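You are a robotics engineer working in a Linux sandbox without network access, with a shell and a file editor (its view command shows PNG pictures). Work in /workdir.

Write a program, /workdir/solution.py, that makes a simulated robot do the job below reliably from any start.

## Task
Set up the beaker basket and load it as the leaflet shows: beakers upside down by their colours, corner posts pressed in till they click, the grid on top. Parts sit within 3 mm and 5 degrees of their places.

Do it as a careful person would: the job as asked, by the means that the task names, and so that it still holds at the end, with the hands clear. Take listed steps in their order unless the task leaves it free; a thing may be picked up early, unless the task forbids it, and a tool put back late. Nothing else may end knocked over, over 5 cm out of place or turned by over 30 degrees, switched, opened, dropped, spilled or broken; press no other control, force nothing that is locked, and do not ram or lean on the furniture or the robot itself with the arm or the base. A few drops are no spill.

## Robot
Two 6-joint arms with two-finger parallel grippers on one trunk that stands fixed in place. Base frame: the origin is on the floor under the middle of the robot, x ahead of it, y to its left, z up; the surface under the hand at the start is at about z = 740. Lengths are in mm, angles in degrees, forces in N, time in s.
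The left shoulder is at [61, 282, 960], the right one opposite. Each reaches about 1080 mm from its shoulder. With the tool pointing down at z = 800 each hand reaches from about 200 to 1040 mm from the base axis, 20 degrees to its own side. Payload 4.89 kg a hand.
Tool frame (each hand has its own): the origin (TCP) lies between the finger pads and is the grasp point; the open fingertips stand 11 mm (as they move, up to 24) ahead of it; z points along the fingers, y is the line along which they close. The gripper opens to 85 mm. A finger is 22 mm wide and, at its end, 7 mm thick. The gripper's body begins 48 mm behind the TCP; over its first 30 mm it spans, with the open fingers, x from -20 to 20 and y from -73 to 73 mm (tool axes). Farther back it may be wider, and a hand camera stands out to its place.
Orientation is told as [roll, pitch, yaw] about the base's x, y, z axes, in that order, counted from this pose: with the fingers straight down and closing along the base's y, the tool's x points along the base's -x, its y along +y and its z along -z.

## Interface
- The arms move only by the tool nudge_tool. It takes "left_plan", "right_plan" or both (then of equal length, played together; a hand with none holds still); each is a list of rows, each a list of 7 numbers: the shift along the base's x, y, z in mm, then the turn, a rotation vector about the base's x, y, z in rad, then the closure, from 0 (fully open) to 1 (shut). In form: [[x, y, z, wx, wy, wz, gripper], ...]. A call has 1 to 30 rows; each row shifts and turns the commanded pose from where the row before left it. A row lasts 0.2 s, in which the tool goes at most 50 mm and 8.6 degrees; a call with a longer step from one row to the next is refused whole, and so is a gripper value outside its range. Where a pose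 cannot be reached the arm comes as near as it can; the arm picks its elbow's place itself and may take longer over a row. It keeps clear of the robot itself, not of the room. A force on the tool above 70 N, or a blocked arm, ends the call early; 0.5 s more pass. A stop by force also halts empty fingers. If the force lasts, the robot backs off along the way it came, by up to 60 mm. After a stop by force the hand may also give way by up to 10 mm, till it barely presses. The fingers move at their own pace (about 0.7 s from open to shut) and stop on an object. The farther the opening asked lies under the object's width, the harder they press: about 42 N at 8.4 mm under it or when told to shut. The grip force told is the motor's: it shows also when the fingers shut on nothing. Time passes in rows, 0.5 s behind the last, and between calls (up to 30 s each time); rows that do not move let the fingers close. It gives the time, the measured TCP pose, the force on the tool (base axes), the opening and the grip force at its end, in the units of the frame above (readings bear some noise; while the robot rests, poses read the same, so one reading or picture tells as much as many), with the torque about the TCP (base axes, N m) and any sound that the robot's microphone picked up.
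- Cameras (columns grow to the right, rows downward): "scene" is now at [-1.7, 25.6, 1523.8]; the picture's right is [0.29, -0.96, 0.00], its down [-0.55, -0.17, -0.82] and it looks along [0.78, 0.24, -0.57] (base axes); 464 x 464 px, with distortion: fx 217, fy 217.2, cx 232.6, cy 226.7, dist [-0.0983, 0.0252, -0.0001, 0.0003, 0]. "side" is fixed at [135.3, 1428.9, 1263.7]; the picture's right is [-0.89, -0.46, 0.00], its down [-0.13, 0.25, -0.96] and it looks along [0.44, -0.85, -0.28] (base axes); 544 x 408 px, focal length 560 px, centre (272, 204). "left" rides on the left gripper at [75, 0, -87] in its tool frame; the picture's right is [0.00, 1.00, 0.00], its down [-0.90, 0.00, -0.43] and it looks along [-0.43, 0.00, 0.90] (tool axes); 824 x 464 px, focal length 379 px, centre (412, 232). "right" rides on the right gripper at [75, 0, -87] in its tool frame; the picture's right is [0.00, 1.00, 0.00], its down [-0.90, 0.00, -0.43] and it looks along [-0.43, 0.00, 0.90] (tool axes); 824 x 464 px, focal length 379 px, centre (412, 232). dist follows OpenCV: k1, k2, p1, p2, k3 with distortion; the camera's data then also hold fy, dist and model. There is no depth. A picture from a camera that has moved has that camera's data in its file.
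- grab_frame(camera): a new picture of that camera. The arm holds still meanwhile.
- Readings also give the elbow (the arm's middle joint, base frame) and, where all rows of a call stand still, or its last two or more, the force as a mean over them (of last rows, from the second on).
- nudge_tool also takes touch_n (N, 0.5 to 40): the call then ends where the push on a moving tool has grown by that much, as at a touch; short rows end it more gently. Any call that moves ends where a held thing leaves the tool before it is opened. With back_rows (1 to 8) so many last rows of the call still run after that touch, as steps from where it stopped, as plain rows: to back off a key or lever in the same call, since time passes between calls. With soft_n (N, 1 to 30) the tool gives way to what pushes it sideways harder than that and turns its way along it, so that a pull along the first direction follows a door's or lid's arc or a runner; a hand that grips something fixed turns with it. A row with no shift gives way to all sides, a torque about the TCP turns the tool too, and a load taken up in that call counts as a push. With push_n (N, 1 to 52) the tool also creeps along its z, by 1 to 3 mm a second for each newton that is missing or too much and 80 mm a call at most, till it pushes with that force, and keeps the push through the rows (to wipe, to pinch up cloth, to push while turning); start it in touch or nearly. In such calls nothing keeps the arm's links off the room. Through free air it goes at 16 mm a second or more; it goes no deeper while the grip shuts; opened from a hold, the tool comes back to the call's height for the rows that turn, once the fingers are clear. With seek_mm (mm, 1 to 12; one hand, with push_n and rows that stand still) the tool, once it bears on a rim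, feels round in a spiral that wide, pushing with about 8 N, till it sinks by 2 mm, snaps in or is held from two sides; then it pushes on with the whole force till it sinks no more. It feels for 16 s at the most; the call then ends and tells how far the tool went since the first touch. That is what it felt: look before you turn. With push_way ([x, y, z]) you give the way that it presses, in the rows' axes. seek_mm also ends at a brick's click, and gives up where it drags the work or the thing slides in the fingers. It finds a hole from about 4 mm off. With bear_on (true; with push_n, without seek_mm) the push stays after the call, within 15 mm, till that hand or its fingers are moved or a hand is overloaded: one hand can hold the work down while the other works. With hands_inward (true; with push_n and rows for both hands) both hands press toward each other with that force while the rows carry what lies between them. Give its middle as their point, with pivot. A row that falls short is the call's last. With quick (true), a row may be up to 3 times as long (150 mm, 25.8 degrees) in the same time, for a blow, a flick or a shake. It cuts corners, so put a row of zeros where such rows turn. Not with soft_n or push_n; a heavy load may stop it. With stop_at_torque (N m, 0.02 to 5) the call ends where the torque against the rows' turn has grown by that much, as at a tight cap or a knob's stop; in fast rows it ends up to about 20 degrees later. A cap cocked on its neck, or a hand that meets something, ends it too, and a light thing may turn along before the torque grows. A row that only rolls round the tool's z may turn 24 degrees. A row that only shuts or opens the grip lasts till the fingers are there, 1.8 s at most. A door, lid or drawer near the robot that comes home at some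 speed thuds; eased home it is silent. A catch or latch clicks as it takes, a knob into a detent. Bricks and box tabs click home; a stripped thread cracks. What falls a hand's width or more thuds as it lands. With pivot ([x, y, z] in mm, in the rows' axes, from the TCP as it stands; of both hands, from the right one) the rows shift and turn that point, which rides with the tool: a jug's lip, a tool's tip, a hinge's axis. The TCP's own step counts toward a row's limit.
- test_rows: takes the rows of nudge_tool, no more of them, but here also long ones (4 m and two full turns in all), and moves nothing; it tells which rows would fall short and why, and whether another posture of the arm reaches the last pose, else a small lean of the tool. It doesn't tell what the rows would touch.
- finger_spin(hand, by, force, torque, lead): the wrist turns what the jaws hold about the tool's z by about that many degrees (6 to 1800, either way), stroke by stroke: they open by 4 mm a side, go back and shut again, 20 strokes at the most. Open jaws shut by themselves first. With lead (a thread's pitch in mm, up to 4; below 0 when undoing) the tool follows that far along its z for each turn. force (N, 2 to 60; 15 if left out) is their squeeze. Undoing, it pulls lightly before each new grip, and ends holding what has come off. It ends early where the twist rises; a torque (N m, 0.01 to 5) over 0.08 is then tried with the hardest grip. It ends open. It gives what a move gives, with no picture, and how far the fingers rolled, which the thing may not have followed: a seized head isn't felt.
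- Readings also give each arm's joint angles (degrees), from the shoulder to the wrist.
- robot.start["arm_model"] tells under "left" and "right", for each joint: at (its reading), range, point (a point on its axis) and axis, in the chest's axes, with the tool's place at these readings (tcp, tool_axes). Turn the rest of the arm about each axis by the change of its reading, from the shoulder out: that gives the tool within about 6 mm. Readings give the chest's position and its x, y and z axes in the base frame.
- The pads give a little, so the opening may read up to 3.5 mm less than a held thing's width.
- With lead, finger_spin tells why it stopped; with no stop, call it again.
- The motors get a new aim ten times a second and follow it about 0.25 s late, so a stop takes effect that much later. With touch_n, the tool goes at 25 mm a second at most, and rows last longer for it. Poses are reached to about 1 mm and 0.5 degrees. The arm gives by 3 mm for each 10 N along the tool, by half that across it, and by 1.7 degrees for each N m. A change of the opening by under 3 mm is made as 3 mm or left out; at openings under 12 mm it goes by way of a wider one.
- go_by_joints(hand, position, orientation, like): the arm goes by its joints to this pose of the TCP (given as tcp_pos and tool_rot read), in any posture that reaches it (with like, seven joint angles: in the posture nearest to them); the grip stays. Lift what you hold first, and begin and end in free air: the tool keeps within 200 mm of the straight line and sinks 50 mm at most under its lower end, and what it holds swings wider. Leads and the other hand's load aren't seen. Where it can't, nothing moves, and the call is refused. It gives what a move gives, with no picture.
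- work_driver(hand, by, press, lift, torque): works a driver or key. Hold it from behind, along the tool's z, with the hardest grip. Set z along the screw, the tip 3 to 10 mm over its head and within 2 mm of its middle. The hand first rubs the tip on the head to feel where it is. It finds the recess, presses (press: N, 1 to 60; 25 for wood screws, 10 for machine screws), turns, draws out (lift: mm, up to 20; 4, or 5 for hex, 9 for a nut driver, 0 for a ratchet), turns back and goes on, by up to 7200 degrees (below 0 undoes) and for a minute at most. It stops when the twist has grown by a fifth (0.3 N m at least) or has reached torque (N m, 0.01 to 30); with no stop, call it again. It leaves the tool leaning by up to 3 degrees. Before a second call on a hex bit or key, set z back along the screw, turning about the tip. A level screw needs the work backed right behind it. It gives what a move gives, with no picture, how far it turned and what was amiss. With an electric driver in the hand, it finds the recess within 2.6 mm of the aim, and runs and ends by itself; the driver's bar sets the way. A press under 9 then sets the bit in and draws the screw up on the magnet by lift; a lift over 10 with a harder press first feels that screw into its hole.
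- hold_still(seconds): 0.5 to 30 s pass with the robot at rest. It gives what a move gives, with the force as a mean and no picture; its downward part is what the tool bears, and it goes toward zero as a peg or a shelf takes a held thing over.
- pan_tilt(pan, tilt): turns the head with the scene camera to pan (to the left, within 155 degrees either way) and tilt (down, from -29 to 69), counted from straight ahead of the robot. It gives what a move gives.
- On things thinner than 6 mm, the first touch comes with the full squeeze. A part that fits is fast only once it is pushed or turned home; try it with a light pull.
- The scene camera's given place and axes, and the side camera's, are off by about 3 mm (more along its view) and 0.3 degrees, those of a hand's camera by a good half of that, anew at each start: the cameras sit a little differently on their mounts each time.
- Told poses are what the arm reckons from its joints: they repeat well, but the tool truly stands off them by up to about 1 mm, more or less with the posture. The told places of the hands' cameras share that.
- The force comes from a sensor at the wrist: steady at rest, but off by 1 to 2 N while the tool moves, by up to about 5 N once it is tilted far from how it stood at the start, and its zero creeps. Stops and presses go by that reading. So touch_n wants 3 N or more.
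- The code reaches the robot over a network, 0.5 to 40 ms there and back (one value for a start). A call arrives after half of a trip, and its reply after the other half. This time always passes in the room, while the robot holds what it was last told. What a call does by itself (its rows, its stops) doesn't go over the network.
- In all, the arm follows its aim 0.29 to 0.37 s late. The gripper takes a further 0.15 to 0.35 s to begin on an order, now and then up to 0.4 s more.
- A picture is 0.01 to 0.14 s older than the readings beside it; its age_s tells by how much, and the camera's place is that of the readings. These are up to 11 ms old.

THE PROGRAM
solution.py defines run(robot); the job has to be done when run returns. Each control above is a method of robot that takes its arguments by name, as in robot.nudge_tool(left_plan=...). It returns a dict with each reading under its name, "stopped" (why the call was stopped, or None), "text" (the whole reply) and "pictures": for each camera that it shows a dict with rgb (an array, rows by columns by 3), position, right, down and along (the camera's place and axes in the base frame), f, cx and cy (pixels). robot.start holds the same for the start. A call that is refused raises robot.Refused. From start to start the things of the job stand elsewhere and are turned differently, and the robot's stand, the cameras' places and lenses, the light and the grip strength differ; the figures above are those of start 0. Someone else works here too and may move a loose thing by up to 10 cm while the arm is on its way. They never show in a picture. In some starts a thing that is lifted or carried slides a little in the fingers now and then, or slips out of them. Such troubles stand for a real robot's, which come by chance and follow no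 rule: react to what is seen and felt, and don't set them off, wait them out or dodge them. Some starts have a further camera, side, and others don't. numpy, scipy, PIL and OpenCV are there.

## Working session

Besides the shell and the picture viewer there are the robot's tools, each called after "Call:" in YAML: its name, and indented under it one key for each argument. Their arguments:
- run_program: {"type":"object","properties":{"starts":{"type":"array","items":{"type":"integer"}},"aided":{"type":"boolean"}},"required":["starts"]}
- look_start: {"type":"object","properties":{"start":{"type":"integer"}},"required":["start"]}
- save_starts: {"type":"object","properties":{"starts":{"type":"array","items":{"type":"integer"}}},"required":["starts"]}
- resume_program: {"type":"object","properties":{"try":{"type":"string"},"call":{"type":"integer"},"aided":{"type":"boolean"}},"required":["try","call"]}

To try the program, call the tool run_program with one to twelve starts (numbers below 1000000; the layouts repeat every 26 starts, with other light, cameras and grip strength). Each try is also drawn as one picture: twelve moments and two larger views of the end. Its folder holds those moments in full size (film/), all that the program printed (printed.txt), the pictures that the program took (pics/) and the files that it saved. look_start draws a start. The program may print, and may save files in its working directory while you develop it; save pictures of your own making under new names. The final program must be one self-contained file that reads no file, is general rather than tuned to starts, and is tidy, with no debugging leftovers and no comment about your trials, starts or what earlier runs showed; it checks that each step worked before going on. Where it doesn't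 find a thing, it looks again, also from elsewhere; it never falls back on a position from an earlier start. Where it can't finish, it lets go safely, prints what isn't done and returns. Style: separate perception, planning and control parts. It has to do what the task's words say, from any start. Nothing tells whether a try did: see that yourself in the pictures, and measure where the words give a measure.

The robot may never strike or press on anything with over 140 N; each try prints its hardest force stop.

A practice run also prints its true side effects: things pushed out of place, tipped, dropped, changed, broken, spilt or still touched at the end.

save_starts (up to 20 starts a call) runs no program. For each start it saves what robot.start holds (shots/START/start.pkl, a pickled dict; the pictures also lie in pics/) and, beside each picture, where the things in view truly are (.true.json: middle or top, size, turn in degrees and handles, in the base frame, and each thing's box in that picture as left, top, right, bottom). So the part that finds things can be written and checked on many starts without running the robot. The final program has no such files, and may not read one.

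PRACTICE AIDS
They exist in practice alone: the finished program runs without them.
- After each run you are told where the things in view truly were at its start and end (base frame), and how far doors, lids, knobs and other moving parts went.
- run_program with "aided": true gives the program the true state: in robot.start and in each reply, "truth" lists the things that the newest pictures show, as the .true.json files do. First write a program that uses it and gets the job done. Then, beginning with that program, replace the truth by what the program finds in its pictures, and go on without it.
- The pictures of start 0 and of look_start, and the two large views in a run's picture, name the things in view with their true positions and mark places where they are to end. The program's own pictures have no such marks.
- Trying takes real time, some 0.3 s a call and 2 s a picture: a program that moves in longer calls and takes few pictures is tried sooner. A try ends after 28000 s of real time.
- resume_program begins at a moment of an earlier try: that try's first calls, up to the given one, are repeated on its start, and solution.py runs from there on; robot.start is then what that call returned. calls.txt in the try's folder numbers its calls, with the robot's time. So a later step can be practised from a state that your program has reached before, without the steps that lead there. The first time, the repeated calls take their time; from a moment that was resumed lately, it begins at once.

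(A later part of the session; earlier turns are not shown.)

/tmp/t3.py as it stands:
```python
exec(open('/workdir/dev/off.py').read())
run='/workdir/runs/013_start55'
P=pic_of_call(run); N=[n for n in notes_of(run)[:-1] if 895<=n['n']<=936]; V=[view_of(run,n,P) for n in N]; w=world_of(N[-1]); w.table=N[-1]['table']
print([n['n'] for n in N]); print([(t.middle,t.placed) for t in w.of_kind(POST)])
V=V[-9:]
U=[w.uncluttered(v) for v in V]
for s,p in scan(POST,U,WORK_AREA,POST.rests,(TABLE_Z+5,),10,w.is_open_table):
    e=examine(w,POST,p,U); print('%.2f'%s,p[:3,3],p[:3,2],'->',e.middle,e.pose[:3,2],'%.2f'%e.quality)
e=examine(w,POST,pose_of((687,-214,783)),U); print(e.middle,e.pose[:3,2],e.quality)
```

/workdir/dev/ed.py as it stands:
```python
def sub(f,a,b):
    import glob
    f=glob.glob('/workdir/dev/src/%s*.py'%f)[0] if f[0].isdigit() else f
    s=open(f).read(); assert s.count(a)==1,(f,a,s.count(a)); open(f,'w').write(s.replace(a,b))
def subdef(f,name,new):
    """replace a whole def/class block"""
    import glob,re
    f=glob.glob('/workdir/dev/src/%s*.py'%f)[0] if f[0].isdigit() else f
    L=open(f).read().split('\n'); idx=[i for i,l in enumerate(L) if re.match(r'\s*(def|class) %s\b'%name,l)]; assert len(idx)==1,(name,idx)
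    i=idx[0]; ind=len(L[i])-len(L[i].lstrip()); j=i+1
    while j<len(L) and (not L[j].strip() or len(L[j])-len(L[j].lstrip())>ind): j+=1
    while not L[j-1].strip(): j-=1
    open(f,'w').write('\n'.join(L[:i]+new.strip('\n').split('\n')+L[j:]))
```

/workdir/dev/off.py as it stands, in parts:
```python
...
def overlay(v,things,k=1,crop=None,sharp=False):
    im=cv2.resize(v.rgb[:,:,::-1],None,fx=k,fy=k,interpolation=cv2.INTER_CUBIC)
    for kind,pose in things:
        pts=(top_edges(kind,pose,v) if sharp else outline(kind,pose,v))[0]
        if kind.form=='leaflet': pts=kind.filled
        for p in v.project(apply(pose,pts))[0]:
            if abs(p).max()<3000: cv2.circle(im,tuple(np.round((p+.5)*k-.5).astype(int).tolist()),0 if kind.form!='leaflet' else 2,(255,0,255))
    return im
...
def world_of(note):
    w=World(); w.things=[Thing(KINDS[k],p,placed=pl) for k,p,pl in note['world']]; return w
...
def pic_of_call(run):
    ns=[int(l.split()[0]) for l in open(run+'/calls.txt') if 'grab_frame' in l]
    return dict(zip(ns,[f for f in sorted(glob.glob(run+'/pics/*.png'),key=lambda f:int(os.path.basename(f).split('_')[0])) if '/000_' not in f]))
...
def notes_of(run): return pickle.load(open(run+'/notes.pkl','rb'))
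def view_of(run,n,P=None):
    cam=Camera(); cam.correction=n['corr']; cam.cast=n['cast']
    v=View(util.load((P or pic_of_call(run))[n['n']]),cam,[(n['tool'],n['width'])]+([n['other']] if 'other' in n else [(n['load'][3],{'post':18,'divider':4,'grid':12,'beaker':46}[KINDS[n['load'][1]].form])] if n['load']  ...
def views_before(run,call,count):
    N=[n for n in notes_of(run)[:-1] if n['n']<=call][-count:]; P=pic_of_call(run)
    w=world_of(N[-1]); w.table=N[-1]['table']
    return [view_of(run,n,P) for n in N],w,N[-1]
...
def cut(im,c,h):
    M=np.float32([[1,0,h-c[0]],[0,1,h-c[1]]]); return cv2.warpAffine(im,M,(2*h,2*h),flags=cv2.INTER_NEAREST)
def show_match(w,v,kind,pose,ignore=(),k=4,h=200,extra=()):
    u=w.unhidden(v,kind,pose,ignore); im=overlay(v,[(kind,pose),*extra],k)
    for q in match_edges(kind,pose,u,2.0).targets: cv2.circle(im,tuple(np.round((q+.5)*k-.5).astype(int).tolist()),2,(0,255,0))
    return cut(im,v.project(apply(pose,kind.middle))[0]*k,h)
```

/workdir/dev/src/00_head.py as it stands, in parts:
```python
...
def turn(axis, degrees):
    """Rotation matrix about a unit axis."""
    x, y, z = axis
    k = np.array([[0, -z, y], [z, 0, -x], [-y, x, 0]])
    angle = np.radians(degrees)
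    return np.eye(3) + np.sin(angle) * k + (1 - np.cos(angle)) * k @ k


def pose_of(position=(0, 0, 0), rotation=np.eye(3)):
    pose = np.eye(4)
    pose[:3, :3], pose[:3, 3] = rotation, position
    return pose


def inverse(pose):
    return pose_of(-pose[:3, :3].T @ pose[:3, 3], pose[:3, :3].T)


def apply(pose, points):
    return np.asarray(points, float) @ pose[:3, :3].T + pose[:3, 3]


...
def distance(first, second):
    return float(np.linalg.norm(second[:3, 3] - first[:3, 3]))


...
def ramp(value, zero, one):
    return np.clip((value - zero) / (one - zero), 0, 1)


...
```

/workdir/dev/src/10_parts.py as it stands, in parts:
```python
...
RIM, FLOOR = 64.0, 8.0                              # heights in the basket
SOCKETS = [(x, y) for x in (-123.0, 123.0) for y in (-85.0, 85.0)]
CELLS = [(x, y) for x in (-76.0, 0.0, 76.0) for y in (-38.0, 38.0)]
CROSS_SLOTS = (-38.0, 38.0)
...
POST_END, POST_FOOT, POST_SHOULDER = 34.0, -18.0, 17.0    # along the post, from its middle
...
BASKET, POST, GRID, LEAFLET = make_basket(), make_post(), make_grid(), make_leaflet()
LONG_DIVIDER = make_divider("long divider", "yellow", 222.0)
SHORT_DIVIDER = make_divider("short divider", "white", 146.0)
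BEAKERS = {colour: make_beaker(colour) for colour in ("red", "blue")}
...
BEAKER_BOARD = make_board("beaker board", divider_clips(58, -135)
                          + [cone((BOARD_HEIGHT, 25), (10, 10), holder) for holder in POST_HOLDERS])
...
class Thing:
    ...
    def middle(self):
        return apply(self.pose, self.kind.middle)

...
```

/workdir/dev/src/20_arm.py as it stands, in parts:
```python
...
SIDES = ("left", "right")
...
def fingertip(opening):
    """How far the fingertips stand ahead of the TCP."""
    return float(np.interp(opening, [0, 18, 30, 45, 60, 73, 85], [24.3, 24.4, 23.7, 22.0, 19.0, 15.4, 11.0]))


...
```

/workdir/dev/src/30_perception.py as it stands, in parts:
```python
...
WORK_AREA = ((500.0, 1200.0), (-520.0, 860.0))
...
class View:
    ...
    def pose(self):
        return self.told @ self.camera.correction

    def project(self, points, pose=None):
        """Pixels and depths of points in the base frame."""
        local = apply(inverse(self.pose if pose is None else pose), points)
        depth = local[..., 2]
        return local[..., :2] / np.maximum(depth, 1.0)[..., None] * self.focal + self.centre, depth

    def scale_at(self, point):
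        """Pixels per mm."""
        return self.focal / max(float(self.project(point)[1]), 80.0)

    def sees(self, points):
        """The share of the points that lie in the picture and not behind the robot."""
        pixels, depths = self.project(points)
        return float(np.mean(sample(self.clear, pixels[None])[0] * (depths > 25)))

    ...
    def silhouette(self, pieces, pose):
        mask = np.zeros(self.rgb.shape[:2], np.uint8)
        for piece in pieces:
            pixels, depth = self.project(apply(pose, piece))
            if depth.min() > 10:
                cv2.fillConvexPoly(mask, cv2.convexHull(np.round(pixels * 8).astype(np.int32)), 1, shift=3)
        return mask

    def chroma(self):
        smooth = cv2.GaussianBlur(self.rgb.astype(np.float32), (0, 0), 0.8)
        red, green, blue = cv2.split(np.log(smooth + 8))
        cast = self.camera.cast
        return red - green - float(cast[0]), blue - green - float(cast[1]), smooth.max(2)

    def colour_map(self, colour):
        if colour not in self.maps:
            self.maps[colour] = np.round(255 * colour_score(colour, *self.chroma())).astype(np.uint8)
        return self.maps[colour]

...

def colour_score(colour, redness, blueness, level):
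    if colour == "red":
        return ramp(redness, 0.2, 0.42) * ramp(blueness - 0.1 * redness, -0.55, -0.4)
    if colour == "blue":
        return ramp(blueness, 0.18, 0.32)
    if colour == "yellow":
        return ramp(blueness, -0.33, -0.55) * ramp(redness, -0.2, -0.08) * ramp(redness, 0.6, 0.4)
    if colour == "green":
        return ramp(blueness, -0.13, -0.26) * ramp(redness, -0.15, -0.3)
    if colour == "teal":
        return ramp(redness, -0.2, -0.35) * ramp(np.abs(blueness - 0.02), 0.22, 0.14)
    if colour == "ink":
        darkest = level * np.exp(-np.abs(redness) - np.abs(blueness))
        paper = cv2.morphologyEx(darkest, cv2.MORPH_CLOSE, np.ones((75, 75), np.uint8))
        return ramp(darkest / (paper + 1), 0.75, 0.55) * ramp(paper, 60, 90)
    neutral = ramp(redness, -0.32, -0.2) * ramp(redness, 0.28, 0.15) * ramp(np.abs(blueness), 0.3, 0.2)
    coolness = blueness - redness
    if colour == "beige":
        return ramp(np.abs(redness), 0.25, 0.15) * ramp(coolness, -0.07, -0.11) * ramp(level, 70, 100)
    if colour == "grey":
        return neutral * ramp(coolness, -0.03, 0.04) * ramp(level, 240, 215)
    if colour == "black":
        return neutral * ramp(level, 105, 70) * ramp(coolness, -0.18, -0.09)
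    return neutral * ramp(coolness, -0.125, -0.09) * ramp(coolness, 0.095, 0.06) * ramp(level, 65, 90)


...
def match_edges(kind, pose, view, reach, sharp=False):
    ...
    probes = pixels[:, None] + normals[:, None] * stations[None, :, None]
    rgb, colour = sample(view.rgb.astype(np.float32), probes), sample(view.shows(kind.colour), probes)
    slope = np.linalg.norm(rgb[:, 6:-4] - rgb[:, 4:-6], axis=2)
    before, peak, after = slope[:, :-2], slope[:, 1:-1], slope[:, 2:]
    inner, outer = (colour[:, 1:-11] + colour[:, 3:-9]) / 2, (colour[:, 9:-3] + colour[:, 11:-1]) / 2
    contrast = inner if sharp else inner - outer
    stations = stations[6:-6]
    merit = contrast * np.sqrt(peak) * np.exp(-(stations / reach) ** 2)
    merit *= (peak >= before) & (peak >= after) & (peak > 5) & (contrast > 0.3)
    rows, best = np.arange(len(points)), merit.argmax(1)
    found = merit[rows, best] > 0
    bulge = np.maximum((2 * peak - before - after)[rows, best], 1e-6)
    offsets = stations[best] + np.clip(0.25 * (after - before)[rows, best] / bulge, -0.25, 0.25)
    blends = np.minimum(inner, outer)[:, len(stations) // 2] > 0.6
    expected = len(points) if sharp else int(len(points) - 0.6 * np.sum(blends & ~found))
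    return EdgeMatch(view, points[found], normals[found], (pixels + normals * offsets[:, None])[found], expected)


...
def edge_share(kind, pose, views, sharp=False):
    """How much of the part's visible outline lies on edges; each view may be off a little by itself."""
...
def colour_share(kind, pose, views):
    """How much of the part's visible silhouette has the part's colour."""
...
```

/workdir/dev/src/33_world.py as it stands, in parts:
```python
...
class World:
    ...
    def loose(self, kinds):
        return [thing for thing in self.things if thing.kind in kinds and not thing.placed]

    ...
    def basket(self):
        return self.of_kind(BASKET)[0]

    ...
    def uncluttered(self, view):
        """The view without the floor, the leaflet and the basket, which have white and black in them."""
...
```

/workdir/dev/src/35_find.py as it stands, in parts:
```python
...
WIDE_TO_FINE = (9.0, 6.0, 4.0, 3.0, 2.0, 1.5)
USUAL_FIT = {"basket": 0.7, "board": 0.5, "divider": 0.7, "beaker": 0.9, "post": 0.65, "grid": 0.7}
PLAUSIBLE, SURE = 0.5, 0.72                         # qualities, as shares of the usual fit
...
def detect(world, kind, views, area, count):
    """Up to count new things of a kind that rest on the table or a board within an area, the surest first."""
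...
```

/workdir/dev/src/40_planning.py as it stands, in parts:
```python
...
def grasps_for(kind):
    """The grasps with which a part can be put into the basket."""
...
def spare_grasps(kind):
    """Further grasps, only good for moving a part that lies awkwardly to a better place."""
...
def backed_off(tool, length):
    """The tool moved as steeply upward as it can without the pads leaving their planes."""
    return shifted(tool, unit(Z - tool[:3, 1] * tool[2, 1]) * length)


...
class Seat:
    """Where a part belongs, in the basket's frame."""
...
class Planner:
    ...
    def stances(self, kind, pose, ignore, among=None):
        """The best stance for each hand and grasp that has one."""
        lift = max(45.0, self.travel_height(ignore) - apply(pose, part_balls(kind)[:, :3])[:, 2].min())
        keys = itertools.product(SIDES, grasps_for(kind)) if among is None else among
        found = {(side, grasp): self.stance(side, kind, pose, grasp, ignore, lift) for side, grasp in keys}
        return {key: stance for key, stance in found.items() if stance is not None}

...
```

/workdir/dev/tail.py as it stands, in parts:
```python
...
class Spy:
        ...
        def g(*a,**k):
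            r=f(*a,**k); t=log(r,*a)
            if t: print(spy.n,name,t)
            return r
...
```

```bash
cd /workdir && cat >> /tmp/t3.py <<'EOF'
print(V[0].camera.cast, edge_share(POST,e.pose,U), colour_share(POST,e.pose,U))
row=[];r2=[]
for v in U:
    if v.sees(e.middle[None]):
        c=v.project(e.middle)[0]; row.append(cv2.resize(cut(v.rgb[:,:,::-1].copy(),c,70),None,fx=2.4,fy=2.4)); r2.append(cv2.resize(cut(np.dstack([v.colour_map('black')]*2+[v.clear*100]),c,70),None,fx=2.4,fy=2.4))
        m=cv2.erode(v.silhouette(POST.pieces,e.pose),np.ones((5,5)))>0; print(v.camera.cast,[np.percentile(p[m],[10,50,90]) for p in v.chroma()])
cv2.imwrite('/tmp/a.png',np.vstack([np.hstack(row[:4]),np.hstack(r2[:4])]))
EOF
python3 /tmp/t3.py | tail -7
```

```text
0.15 [797.  83. 782.] [0. 0. 1.] -> [797.  83. 781.] [ 0. -0. -1.] 0.00
[ 687.3  -215.02  782.  ] [-0.  0.  1.] 0.4722391658431881
[-0.01 -0.01] 0.4199134199134199 0.4683629870414734
[-0.01 -0.01] [array([-0.44, -0.14, -0.03]), array([0.01, 0.03, 0.05]), array([33.72, 40.1 , 65.72])]
[-0.01 -0.01] [array([-0.47, -0.2 , -0.03]), array([0.02, 0.04, 0.06]), array([28.48, 35.48, 59.18])]
[-0.01 -0.01] [array([-0.5 , -0.25, -0.02]), array([0.02, 0.04, 0.07]), array([15.85, 19.13, 33.53])]
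[-0.05  0.03] [array([-0.55, -0.2 , -0.04]), array([0.01, 0.04, 0.06]), array([23.04, 28.7 , 42.2 ])]
```

View /tmp/a.png

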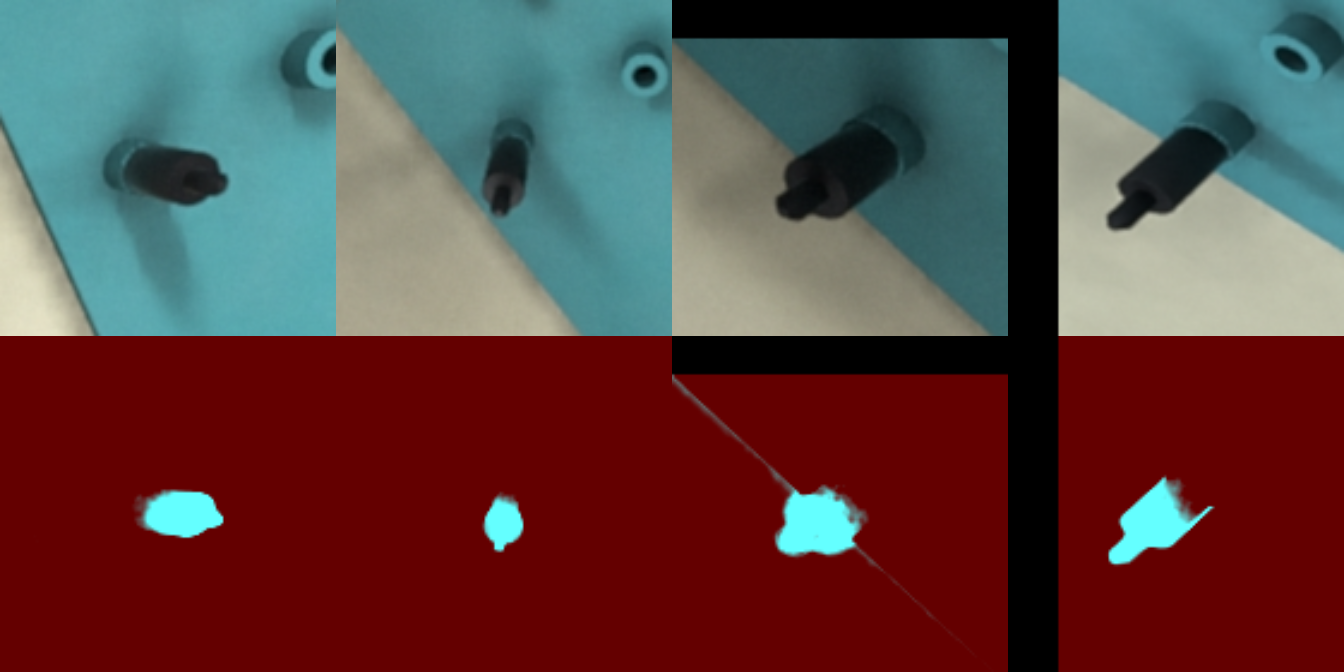

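```bash
cd /workdir && cat > dev/t_post.py <<'EOF'
exec(open('/workdir/dev/off.py').read())
for r in sys.argv[1:]:
    run='/workdir/runs/'+r; P=pic_of_call(run); N=notes_of(run)[:-1]
    n0=next(n for n in N if len(n['world'])>8); w=world_of(n0); w.table=n0['table']; w.things=[t for t in w.things if t.kind is not POST]
    last={s:[n for n in N if n['side']==s][-1] for s in SIDES}
    V=[view_of(run,dict(n,corr=last[n['side']]['corr'],cast=last[n['side']]['cast']),P) for n in N[:9]]
    T=[t['centre'] for n in N[:9] for t in n['truth'] if t['name']=='corner post']
    PLAUSIBLE=0.15
    F=detect(w,POST,V,WORK_AREA,6); d=[min(np.linalg.norm(f.middle-t) for t in T) for f in F]
    print(r[-2:],'true',['%.2f/%.1f'%(f.quality,e) for f,e in zip(F,d) if e<12],'false',['%.2f'%f.quality for f,e in zip(F,d) if e>=12],flush=True)
EOF
export OMP_NUM_THREADS=1; ls runs | grep 013_ | xargs -P2 -n6 python3 dev/t_post.py | sort; python3 - <<'EOF'
exec(open('/workdir/dev/ed.py').read())
sub('30','''        darkest = level * np.exp(-np.abs(redness) - np.abs(blueness))
        paper = cv2.morphologyEx(darkest, cv2.MORPH_CLOSE, np.ones((75, 75), np.uint8))
        return ramp(darkest / (paper + 1), 0.75, 0.55) * ramp(paper, 60, 90)
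''','''        darkest = level * np.exp(-np.abs(redness) - np.abs(blueness))
        paper = background(darkest)
        return ramp(darkest / paper, 0.75, 0.55) * ramp(paper, 60, 90)
''')
sub('30','''        return neutral * ramp(level, 105, 70) * ramp(coolness, -0.18, -0.09)
''','''        mirrors_board = ramp(level / background(level), 0.42, 0.3) * ramp(np.abs(blueness), 0.2, 0.12) * (redness < 0)
        return np.maximum(neutral * ramp(level, 105, 70) * ramp(coolness, -0.18, -0.09), mirrors_board)
''')
sub('30','''def colour_score(''','''def background(level):
    """A picture's brightness with the small dark things taken out."""
    return cv2.morphologyEx(level, cv2.MORPH_CLOSE, np.ones((75, 75), np.uint8)) + 1


def colour_score(''')
EOF
echo; ls runs | grep 013_ | xargs -P2 -n6 python3 dev/t_post.py | sort
```

```text
54 true ['1.17/0.8', '1.02/0.9', '0.79/0.5', '0.76/1.3'] false []
55 true ['1.22/1.3', '0.88/2.9', '0.86/2.6', '0.59/2.2'] false []
56 true ['0.94/0.3', '0.90/0.6', '0.89/1.2', '0.85/0.6'] false ['0.70', '0.62']
57 true ['1.03/0.2', '0.99/0.5', '0.92/0.4', '0.86/1.6'] false []
58 true ['1.01/1.8', '0.97/0.9', '0.94/1.4', '0.86/1.2'] false []
59 true ['1.14/2.6', '0.96/1.5', '0.85/2.0', '0.74/0.6'] false []
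60 true ['1.14/2.1', '0.90/1.5', '0.76/1.2', '0.60/1.4'] false []
61 true ['1.35/0.9', '1.16/0.6', '0.91/0.8', '0.80/1.1'] false []
62 true ['1.10/1.3', '0.93/0.6', '0.92/0.9', '0.82/1.3'] false ['0.81']
63 true ['0.98/0.7', '0.91/1.3', '0.72/2.0'] false ['0.24']
64 true ['1.00/0.9', '0.91/0.9', '0.90/0.6', '0.86/0.5'] false []
65 true ['1.11/2.1', '0.94/0.9', '0.90/0.7', '0.84/0.9'] false ['0.82', '0.25']

54 true ['1.25/0.8', '1.21/1.2', '1.20/0.4'] false ['0.80', '0.77', '0.59']
55 true ['1.22/2.6', '1.22/1.3', '1.18/2.4', '1.07/2.6'] false ['0.85', '0.80']
56 true ['1.32/1.1', '1.22/0.5', '1.11/0.3'] false ['0.70', '0.70', '0.62']
57 true ['1.26/1.1', '1.22/0.6', '1.18/0.3', '1.15/0.3'] false ['0.84', '0.81']
58 true ['1.31/0.9', '1.21/1.0', '1.18/1.6', '1.06/1.7'] false ['0.77', '0.76']
59 true ['1.25/0.4', '1.20/0.6', '1.17/2.7', '1.11/1.6'] false ['0.93', '0.63']
60 true ['1.14/2.3', '1.13/2.1', '1.07/1.5'] false ['0.75', '0.70', '0.64']
61 true ['1.35/0.9', '1.29/0.8', '1.20/1.0', '1.19/0.7'] false ['0.85', '0.79']
62 true ['1.27/0.6', '1.18/1.1', '1.17/0.6', '1.11/1.4'] false ['0.81', '0.78']
63 true ['1.10/1.2', '1.01/1.6', '0.94/1.8'] false ['0.57', '0.54', '0.42']
64 true ['1.17/1.6', '1.17/0.8', '1.15/0.9', '0.84/2.6'] false ['0.78', '0.70']
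65 true ['1.27/0.4', '1.24/1.9', '1.22/0.9', '1.19/1.6'] false ['0.82', '0.74']
```

```bash
cd /workdir && cat >> dev/t_post.py <<'EOF'
    if os.environ.get('SHOW'):
        row=[]
        for f,e in zip(F,d):
            if e>=12 and f.quality>0.4:
                U=sorted([w.uncluttered(v) for v in V],key=lambda v:-v.sees(apply(f.pose,POST.filled))*v.scale_at(f.middle)); print(f.middle,f.pose[:3,2],[round(v.sees(apply(f.pose,POST.filled)),1) for v in U])
                row.append(np.vstack([show_match(w,v,POST,f.pose,k=2,h=100) for v in U[:2]]))
        if row: cv2.imwrite('/tmp/f_%s.png'%r[-2:],np.hstack(row))
EOF
rm -f /tmp/f_*; SHOW=1 python3 dev/t_post.py 013_start56 013_start62 013_start54 013_start59 013_start65; python3 -c "
import cv2,glob,numpy as np
a=np.hstack([cv2.imread(f) for f in sorted(glob.glob('/tmp/f_*'))]); a=np.pad(a,((0,0),(0,2400-a.shape[1]),(0,0))); cv2.imwrite('/tmp/a.png',np.vstack([a[:,:1200],a[:,1200:]]))"
```

```text
56 true ['1.32/1.1', '1.22/0.5', '1.11/0.3'] false ['0.70', '0.70', '0.62']
[672.74 488.9  757.  ] [-0.16  0.99 -0.  ] [1.0, 1.0, 0.0, 0.0, 0.0, 0.0, 0.0, 0.0, 0.0]
[835.53 275.15 749.  ] [-1.    0.09  0.  ] [0.8, 0.5, 0.3, 0.0, 0.0, 0.0, 0.0, 0.0, 0.0]
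[802.02 275.25 749.  ] [-0.99 -0.14 -0.  ] [0.8, 0.5, 0.4, 0.0, 0.0, 0.0, 0.0, 0.0, 0.0]
62 true ['1.27/0.6', '1.18/1.1', '1.17/0.6', '1.11/1.4'] false ['0.81', '0.78']
[813.63 183.48 749.  ] [1.   0.08 0.  ] [0.5, 0.4, 0.3, 0.3, 0.0, 0.0, 0.0, 0.0, 0.0]
[729.01 685.17 757.  ] [0.19 0.98 0.  ] [1.0, 1.0, 0.0, 0.0, 0.0, 0.0, 0.0, 0.0, 0.0]
54 true ['1.25/0.8', '1.21/1.2', '1.20/0.4'] false ['0.80', '0.77', '0.59']
[687.4  561.56 757.  ] [-0.01 -1.   -0.  ] [1.0, 1.0, 0.0, 0.0, 0.0, 0.0, 0.0, 0.0, 0.0]
[685.6  502.91 757.  ] [ 0.08  1.   -0.  ] [1.0, 1.0, 0.0, 0.0, 0.0, 0.0, 0.0, 0.0, 0.0]
[721.39  36.61 757.  ] [-0.98  0.2   0.  ] [1.0, 1.0, 1.0, 1.0, 0.0, 0.0, 0.0, 0.0, 0.0]
59 true ['1.25/0.4', '1.20/0.6', '1.17/2.7', '1.11/1.6'] false ['0.93', '0.63']
[684.62 443.38 757.  ] [-0.11  0.99  0.  ] [1.0, 1.0, 0.6, 0.0, 0.0, 0.0, 0.0, 0.0, 0.0]
[683.66 366.28 757.  ] [ 0.14 -0.99 -0.  ] [1.0, 1.0, 1.0, 0.0, 0.0, 0.0, 0.0, 0.0, 0.0]
65 true ['1.27/0.4', '1.24/1.9', '1.22/0.9', '1.19/1.6'] false ['0.82', '0.74']
[731.03 -14.18 749.  ] [0.99 0.15 0.  ] [0.4, 0.2, 0.0, 0.0, 0.0, 0.0, 0.0, 0.0, 0.0]
[683.42 483.85 757.  ] [0.16 0.99 0.  ] [1.0, 1.0, 0.0, 0.0, 0.0, 0.0, 0.0, 0.0, 0.0]
```

View /tmp/a.png

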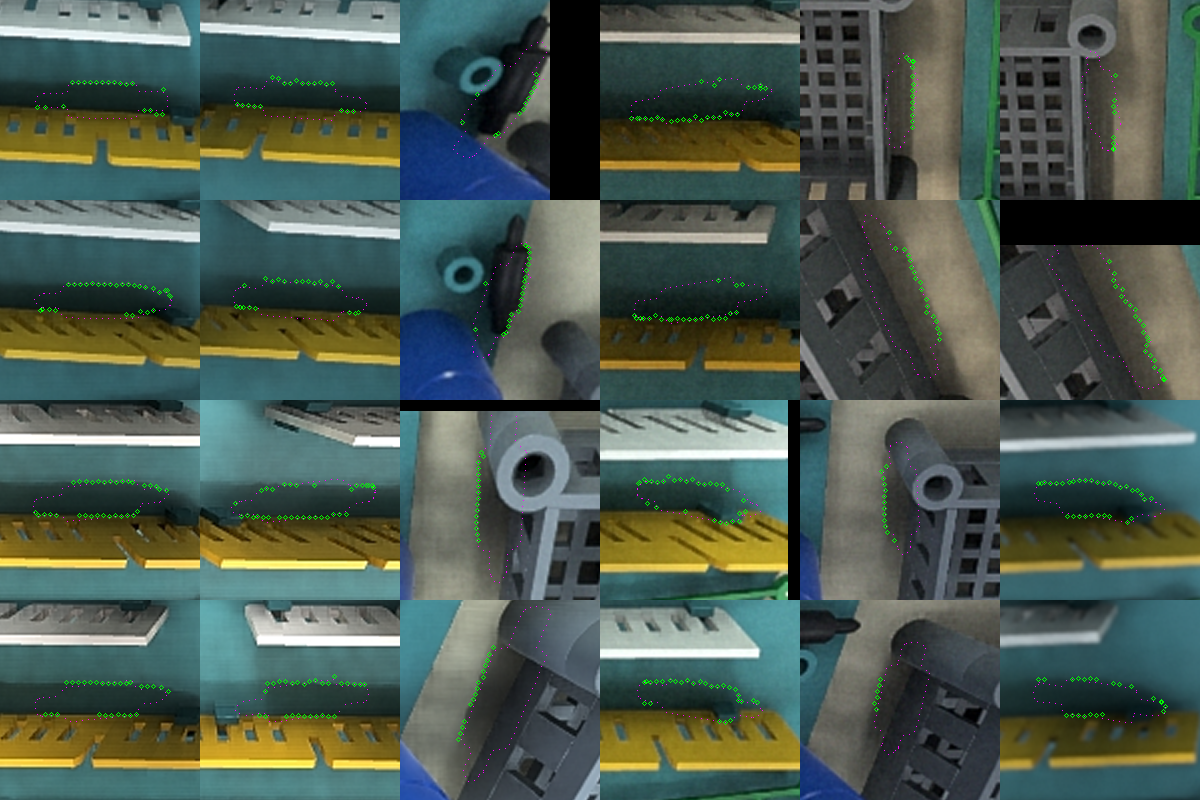

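```bash
cd /workdir && export OMP_NUM_THREADS=1; python3 - <<'EOF'
exec(open('/workdir/dev/ed.py').read())
sub('30','''        mirrors_board = ramp(level / background(level), 0.42, 0.3) * ramp(np.abs(blueness), 0.2, 0.12) * (redness < 0)
        return np.maximum(neutral * ramp(level, 105, 70) * ramp(coolness, -0.18, -0.09), mirrors_board)
''','''        plain = neutral * ramp(level, 105, 70) * ramp(coolness, -0.18, -0.09)
        mirroring = ramp(level / background(level), 0.36, 0.26) * ramp(np.abs(blueness), 0.2, 0.12) * (redness < 0)
        return np.maximum(plain, mirroring * ramp(cv2.blur(plain, (31, 31)), 0.06, 0.16))
''')
sub('30','''    merit *= (peak >= before) & (peak >= after) & (peak > 5) & (contrast > 0.3)
''','''    faint = np.maximum(5, 0.13 * np.linalg.norm(rgb[:, 6:-6], axis=2) * (kind.colour == "black"))     # as a shadow's
    merit *= (peak >= before) & (peak >= after) & (peak > faint) & (contrast > 0.3)
''')
EOF
ls runs | grep 013_ | xargs -P2 -n6 python3 dev/t_post.py | sort
```

```text
54 true ['1.20/0.7', '1.17/1.2', '1.17/0.4', '1.17/1.4'] false []
55 true ['1.22/1.3', '1.16/2.6', '1.11/2.5', '0.97/2.5'] false []
56 true ['1.26/1.1', '1.19/0.5', '1.14/0.3', '1.13/0.6'] false ['0.67', '0.38']
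57 true ['1.19/1.2', '1.16/0.4', '1.16/0.6', '1.16/0.4'] false []
58 true ['1.28/1.0', '1.19/1.2', '1.19/1.6', '1.11/1.0'] false ['0.25']
59 true ['1.21/0.4', '1.17/2.5', '1.16/0.7', '1.07/1.7'] false []
60 true ['1.15/1.3', '1.13/2.1', '1.11/2.2', '0.74/1.4'] false []
61 true ['1.35/0.9', '1.26/0.8', '1.19/0.7', '1.15/1.0'] false []
62 true ['1.25/0.6', '1.21/0.7', '1.12/1.1', '1.07/1.4'] false ['0.71']
63 true ['1.14/1.0', '1.06/1.2', '1.03/1.8'] false ['0.24']
64 true ['1.15/0.9', '1.14/1.2', '1.07/1.0', '0.80/2.6'] false []
65 true ['1.24/0.4', '1.22/2.1', '1.14/0.8', '1.07/1.6'] false ['0.66', '0.25']
```

```bash
cd /workdir && python3 - <<'EOF'
exec(open('/workdir/dev/ed.py').read())
sub('35','"post": 0.65','"post": 0.72')
EOF
cat > /tmp/t4.py <<'EOF'
exec(open('/workdir/dev/off.py').read())
row=[]
for r,c in (('56',313),('57',393),('64',308),('65',326)):
    run='/workdir/runs/013_start'+r; V,w,n=views_before(run,c,1)
    tool=n['tool']; p=min(w.loose([POST]),key=lambda t:np.linalg.norm(t.middle-tool[:3,3]))
    t=backed_off(tool,-42); rel=inverse(p.pose)@t
    print(r,'opening',n['width'],'tip in post',apply(rel,(0,0,24)),'tool z in post',rel[:3,2],'tool z',tool[:3,2])
    row.append(cut(overlay(V[0],[(POST,p.pose)],1),(412,280),180))
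cv2.imwrite('/tmp/a.png',np.hstack(row))
EOF
python3 /tmp/t4.py; grep "locate\|RELAY\|not betw\|lower" runs/013_start56/printed.txt | sed -n 24,75p | cut -c1-110 | awk 'NR<16 || NR>40'
```

```text
56 opening 22.0 tip in post [ -1.4    0.52 -15.83] tool z in post [ 0.74 -0.19  0.64] tool z [-0.44 -0.47 -0.77]
57 opening 22.4 tip in post [ -1.41   0.02 -15.62] tool z in post [0.74 0.19 0.64] tool z [ 0.41 -0.5  -0.77]
64 opening 20.4 tip in post [-1.09  0.11 12.83] tool z in post [ 0.75  0.18 -0.64] tool z [ 0.08 -0.64 -0.77]
65 opening 21.6 tip in post [ -1.44  -0.15 -16.06] tool z in post [ 0.76 -0.11  0.64] tool z [ 0.36 -0.53 -0.77]
310 transfer RELAY [ 740.  -279.9  756.7] to [648.   66.2 768.7]
Trouble: the corner post is not between the fingers.
333 transfer RELAY [ 740.4 -280.2  756.8] to [648.   66.2 768.7]
337 locate right True corner post q0.93 (true-est 0.7 0.4 0.0 y0.0 t0.0)
337 transfer RELAY [ 740.3 -280.4  757. ] to [648.   66.2 768.7]
Trouble: the corner post is not between the fingers.
360 transfer RELAY [ 738.2 -278.4  757. ] to [648.   66.2 768.7]
364 locate right True corner post q0.89 (true-est 0.7 0.3 0.0 y0.0 t0.0)
364 transfer RELAY [ 738.3 -278.3  757. ] to [648.   66.2 768.7]
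Trouble: the corner post is not between the fingers.
387 transfer RELAY [ 735.7 -276.1  757. ] to [648.   66.2 768.7]
391 locate right True corner post q0.95 (true-est 0.1 0.2 0.0 y0.0 t-0.0)
391 transfer RELAY [ 735.9 -276.2  757. ] to [648.   66.2 768.7]
Trouble: the corner post is not between the fingers.
414 transfer RELAY [ 738.1 -278.2  756.9] to [648.   66.2 768.7]
622 lower True right [-0.1 -0.5  1.2] lean 45 (true-est 0.3 0.8 -0.3 y0.0 t0.6)
636 transfer RELAY [ 730.3 -174.7  756.9] to [ 806.8 -112.5  775.4]
641 locate right True corner post q0.92 (true-est 0.8 0.1 0.1 y0.0 t-0.0)
641 transfer RELAY [ 730.2 -175.1  756.9] to [ 806.8 -112.5  775.4]
654 lower True right [ 0.5 -0.4  0.2] lean 0 (true-est 0.6 0.4 -0.4 y0.0 t0.2)
661 locate left True corner post q0.80 (true-est -0.2 1.0 0.0 y0.0 t0.0)
674 lower True left [-0.   0.1  0.7] lean 45 (true-est -0.3 0.3 0.2 y0.0 t-0.2)
690 transfer RELAY [698.7 -84.7 756.8] to [648.   65.  767.3]
695 locate right True corner post q0.80 (true-est 0.3 -0.1 0.1 y0.0 t0.0)
695 transfer RELAY [699.7 -83.9 756.9] to [648.   65.  767.3]
708 lower True right [ 0.2  0.  -0.4] lean 0 (true-est -0.3 1.0 0.4 y0.0 t0.9)
715 locate right True corner post q1.22 (true-est 0.1 -0.4 0.0 y0.0 t-0.0)
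```

View /tmp/a.png

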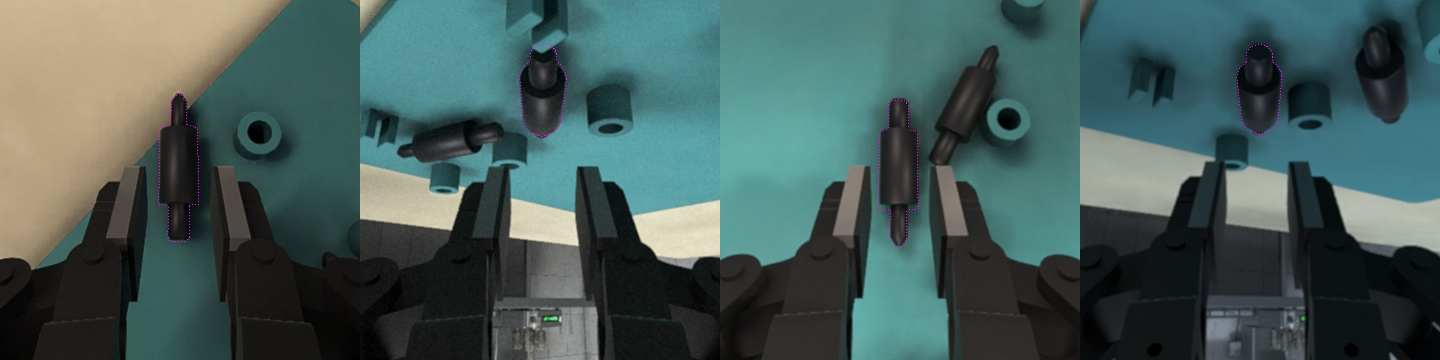

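```bash
cd /workdir && cat >> dev/off.py <<'EOF'
def seats_of(w,kind):
    S={POST:[pose_of((*s,RIM-POST_FOOT)) for s in SOCKETS],LONG_DIVIDER:[pose_of((0,0,FLOOR))],SHORT_DIVIDER:[pose_of((x,0,FLOOR),turn(Z,90)) for x in CROSS_SLOTS],GRID:[pose_of((0,0,99))],
       BEAKERS['red']:[pose_of((*c,FLOOR)) for c in CELLS if c[0]],BEAKERS['blue']:[pose_of((*c,FLOOR)) for c in CELLS if not c[0]]}[kind]
    return [Seat(kind,p) for p in S if not any(t.placed and t.kind is kind and distance(t.pose,w.basket.pose@p)<10 for t in w.things)]
def gname(g):
    t=inverse(g.hold); return 'lean%.0f tip%s w%.0f'%(np.degrees(np.arctan2(t[0,2],-t[2,2])),np.round(apply(t,(0,0,fingertip(g.width)))[::2]),g.width)
EOF
cat > /tmp/t5.py <<'EOF'
exec(open('/workdir/dev/off.py').read())
for r,c in (('57',493),('57',334),('62',383)):
    run='/workdir/runs/013_start'+r; V,w,n=views_before(run,c,1); pl=Planner(w)
    print(r,c)
    for s in seats_of(w,POST):
        st=pl.stances(POST,w.basket.pose@s.pose,()); print(' seat',(w.basket.pose@s.pose)[:3,3],[(k[0][0],gname(k[1]).split()[0]) for k in st])
    for p in w.loose([POST]):
        b=[b for b in w.boards if b.kind is BEAKER_BOARD][0]; rel=inverse(b.pose)@p.pose
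        print(' post',p.middle,p.pose[:3,2],'on board',rel[:3,3],rel[:3,2])
        st=pl.stances(POST,p.pose,[p],itertools.product(SIDES,grasps_for(POST)+spare_grasps(POST))); print('   ',[(k[0][0],gname(k[1])) for k in st])
EOF
python3 /tmp/t5.py
```

```text
57 493
 seat [893.83 268.8  822.  ] [('l', 'lean0'), ('l', 'lean12'), ('l', 'lean-12'), ('l', 'lean24'), ('l', 'lean-24'), ('l', 'lean36'), ('l', 'lean-36'), ('l', 'lean45'), ('l', 'lean-45'), ('l', 'lean54'), ('l', 'lean-54'), ('l', 'lean63'), ('l', 'lean-63')]
 post [ 660.97 -143.2   756.75] [-0.41 -0.91  0.  ] on board [  46.34 -103.19   16.75] [ 0.94 -0.34  0.  ]
    []
57 334
 seat [893.94 268.94 822.  ] [('l', 'lean0'), ('l', 'lean12'), ('l', 'lean-12'), ('l', 'lean24'), ('l', 'lean-24'), ('l', 'lean36'), ('l', 'lean-36'), ('l', 'lean45'), ('l', 'lean-45'), ('l', 'lean54'), ('l', 'lean-54'), ('l', 'lean63'), ('l', 'lean-63')]
 seat [876.29  99.86 822.  ] [('l', 'lean0'), ('l', 'lean12'), ('l', 'lean-12'), ('l', 'lean24'), ('l', 'lean-24'), ('l', 'lean36'), ('l', 'lean-36'), ('l', 'lean45'), ('l', 'lean-45'), ('l', 'lean54'), ('l', 'lean-54'), ('l', 'lean63'), ('l', 'lean-63'), ('r', 'lean24'), ('r', 'lean-24'), ('r', 'lean36'), ('r', 'lean-36'), ('r', 'lean45'), ('r', 'lean-45'), ('r', 'lean54'), ('r', 'lean-54'), ('r', 'lean63'), ('r', 'lean-63')]
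 seat [649.27 294.48 822.  ] [('l', 'lean0'), ('l', 'lean12'), ('l', 'lean-12'), ('l', 'lean24'), ('l', 'lean-24'), ('l', 'lean36'), ('l', 'lean-36'), ('l', 'lean45'), ('l', 'lean-45'), ('l', 'lean54'), ('l', 'lean-54'), ('l', 'lean63'), ('l', 'lean-63'), ('r', 'lean12'), ('r', 'lean-12'), ('r', 'lean24'), ('r', 'lean-24'), ('r', 'lean36'), ('r', 'lean-36'), ('r', 'lean45'), ('r', 'lean-45'), ('r', 'lean54'), ('r', 'lean-54'), ('r', 'lean63'), ('r', 'lean-63')]
 post [ 658.14 -142.21  757.  ] [-0.42 -0.91  0.  ] on board [  45.58 -106.1    17.  ] [ 0.94 -0.34  0.  ]
    [('l', 'lean130 tip[-4. -5.] w18'), ('l', 'lean-130 tip[ 4. -5.] w18'), ('r', 'lean130 tip[-4. -5.] w18'), ('r', 'lean-130 tip[ 4. -5.] w18')]
 post [ 656.77 -211.39  757.  ] [ 0.64  0.77 -0.  ] on board [ 114.65 -101.86   17.  ] [-0.81  0.58 -0.  ]
    [('l', 'lean90 tip[  7. -20.] w18'), ('l', 'lean-90 tip[ -7. -20.] w18'), ('l', 'lean90 tip[  7. -10.] w18'), ('l', 'lean-90 tip[ -7. -10.] w18'), ('l', 'lean90 tip[7. 0.] w18'), ('l', 'lean-90 tip[-7.  0.] w18'), ('l', 'lean130 tip[ 0. -5.] w18'), ('l', 'lean-130 tip[-0. -5.] w18'), ('l', 'lean90 tip[  4. -20.] w18'), ('l', 'lean-90 tip[ -4. -20.] w18'), ('l', 'lean90 tip[  4. -10.] w18'), ('l', 'lean-90 tip[ -4. -10.] w18'), ('l', 'lean90 tip[4. 0.] w18'), ('l', 'lean-90 tip[-4.  0.] w18'), ('l', 'lean130 tip[-4. -5.] w18'), ('l', 'lean-130 tip[ 4. -5.] w18'), ('l', 'lean90 tip[  6. -31.] w10'), ('l', 'lean-90 tip[ -6. -31.] w10'), ('r', 'lean90 tip[  7. -20.] w18'), ('r', 'lean-90 tip[ -7. -20.] w18'), ('r', 'lean90 tip[  7. -10.] w18'), ('r', 'lean-90 tip[ -7. -10.] w18'), ('r', 'lean90 tip[7. 0.] w18'), ('r', 'lean-90 tip[-7.  0.] w18'), ('r', 'lean130 tip[ 0. -5.] w18'), ('r', 'lean-130 tip[-0. -5.] w18'), ('r', 'lean90 tip[  4. -20.] w18'), ('r', 'lean-90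 tip[ -4. -20.] w18'), ('r', 'lean90 tip[  4. -10.] w18'), ('r', 'lean-90 tip[ -4. -10.] w18'), ('r', 'lean90 tip[4. 0.] w18'), ('r', 'lean-90 tip[-4.  0.] w18'), ('r', 'lean130 tip[-4. -5.] w18'), ('r', 'lean-130 tip[ 4. -5.] w18'), ('r', 'lean90 tip[  6. -31.] w10'), ('r', 'lean-90 tip[ -6. -31.] w10'), ('r', 'lean130 tip[ -1. -16.] w10'), ('r', 'lean-130 tip[  1. -16.] w10')]
 post [672.22 -75.83 757.6 ] [ 0.63 -0.78  0.04] on board [-21.72 -97.43  17.6 ] [0.72 0.69 0.04]
    [('l', 'lean90 tip[  7. -20.] w18'), ('l', 'lean-90 tip[ -7. -20.] w18'), ('l', 'lean90 tip[  7. -10.] w18'), ('l', 'lean-90 tip[ -7. -10.] w18'), ('l', 'lean130 tip[ 0. -5.] w18'), ('l', 'lean-130 tip[-0. -5.] w18'), ('l', 'lean90 tip[  4. -20.] w18'), ('l', 'lean-90 tip[ -4. -20.] w18'), ('l', 'lean90 tip[  4. -10.] w18'), ('l', 'lean-90 tip[ -4. -10.] w18'), ('l', 'lean130 tip[-4. -5.] w18'), ('l', 'lean-130 tip[ 4. -5.] w18'), ('l', 'lean90 tip[  6. -31.] w10'), ('l', 'lean-90 tip[ -6. -31.] w10'), ('l', 'lean90 tip[ 6. 30.] w8'), ('l', 'lean-90 tip[-6. 30.] w8'), ('l', 'lean130 tip[ -1. -16.] w10'), ('l', 'lean-130 tip[  1. -16.] w10'), ('r', 'lean90 tip[  7. -20.] w18'), ('r', 'lean-90 tip[ -7. -20.] w18'), ('r', 'lean90 tip[  7. -10.] w18'), ('r', 'lean-90 tip[ -7. -10.] w18'), ('r', 'lean130 tip[ 0. -5.] w18'), ('r', 'lean-130 tip[-0. -5.] w18'), ('r', 'lean90 tip[  4. -20.] w18'), ('r', 'lean-90 tip[ -4. -20.] w18'), ('r', 'lean90 tip[  4. -10.] w18'), ('r', 'lean-90 tip[ -4. -10.] w18'), ('r', 'lean130 tip[-4. -5.] w18'), ('r', 'lean-130 tip[ 4. -5.] w18'), ('r', 'lean90 tip[  6. -31.] w10'), ('r', 'lean-90 tip[ -6. -31.] w10'), ('r', 'lean90 tip[ 6. 30.] w8'), ('r', 'lean-90 tip[-6. 30.] w8'), ('r', 'lean130 tip[ -1. -16.] w10'), ('r', 'lean-130 tip[  1. -16.] w10')]
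62 383
 seat [782.62 184.81 822.  ] [('l', 'lean0'), ('l', 'lean12'), ('l', 'lean-12'), ('l', 'lean24'), ('l', 'lean-24'), ('l', 'lean36'), ('l', 'lean-36'), ('l', 'lean45'), ('l', 'lean-45'), ('l', 'lean54'), ('l', 'lean-54'), ('l', 'lean63'), ('l', 'lean-63'), ('r', 'lean12'), ('r', 'lean-12'), ('r', 'lean24'), ('r', 'lean-24'), ('r', 'lean36'), ('r', 'lean-36'), ('r', 'lean45'), ('r', 'lean-45'), ('r', 'lean54'), ('r', 'lean-54'), ('r', 'lean63'), ('r', 'lean-63')]
 post [817.32 183.95 749.  ] [1.   0.09 0.  ] on board [-176.19  -12.6     9.  ] [-0.14  0.99  0.  ]
    []
```

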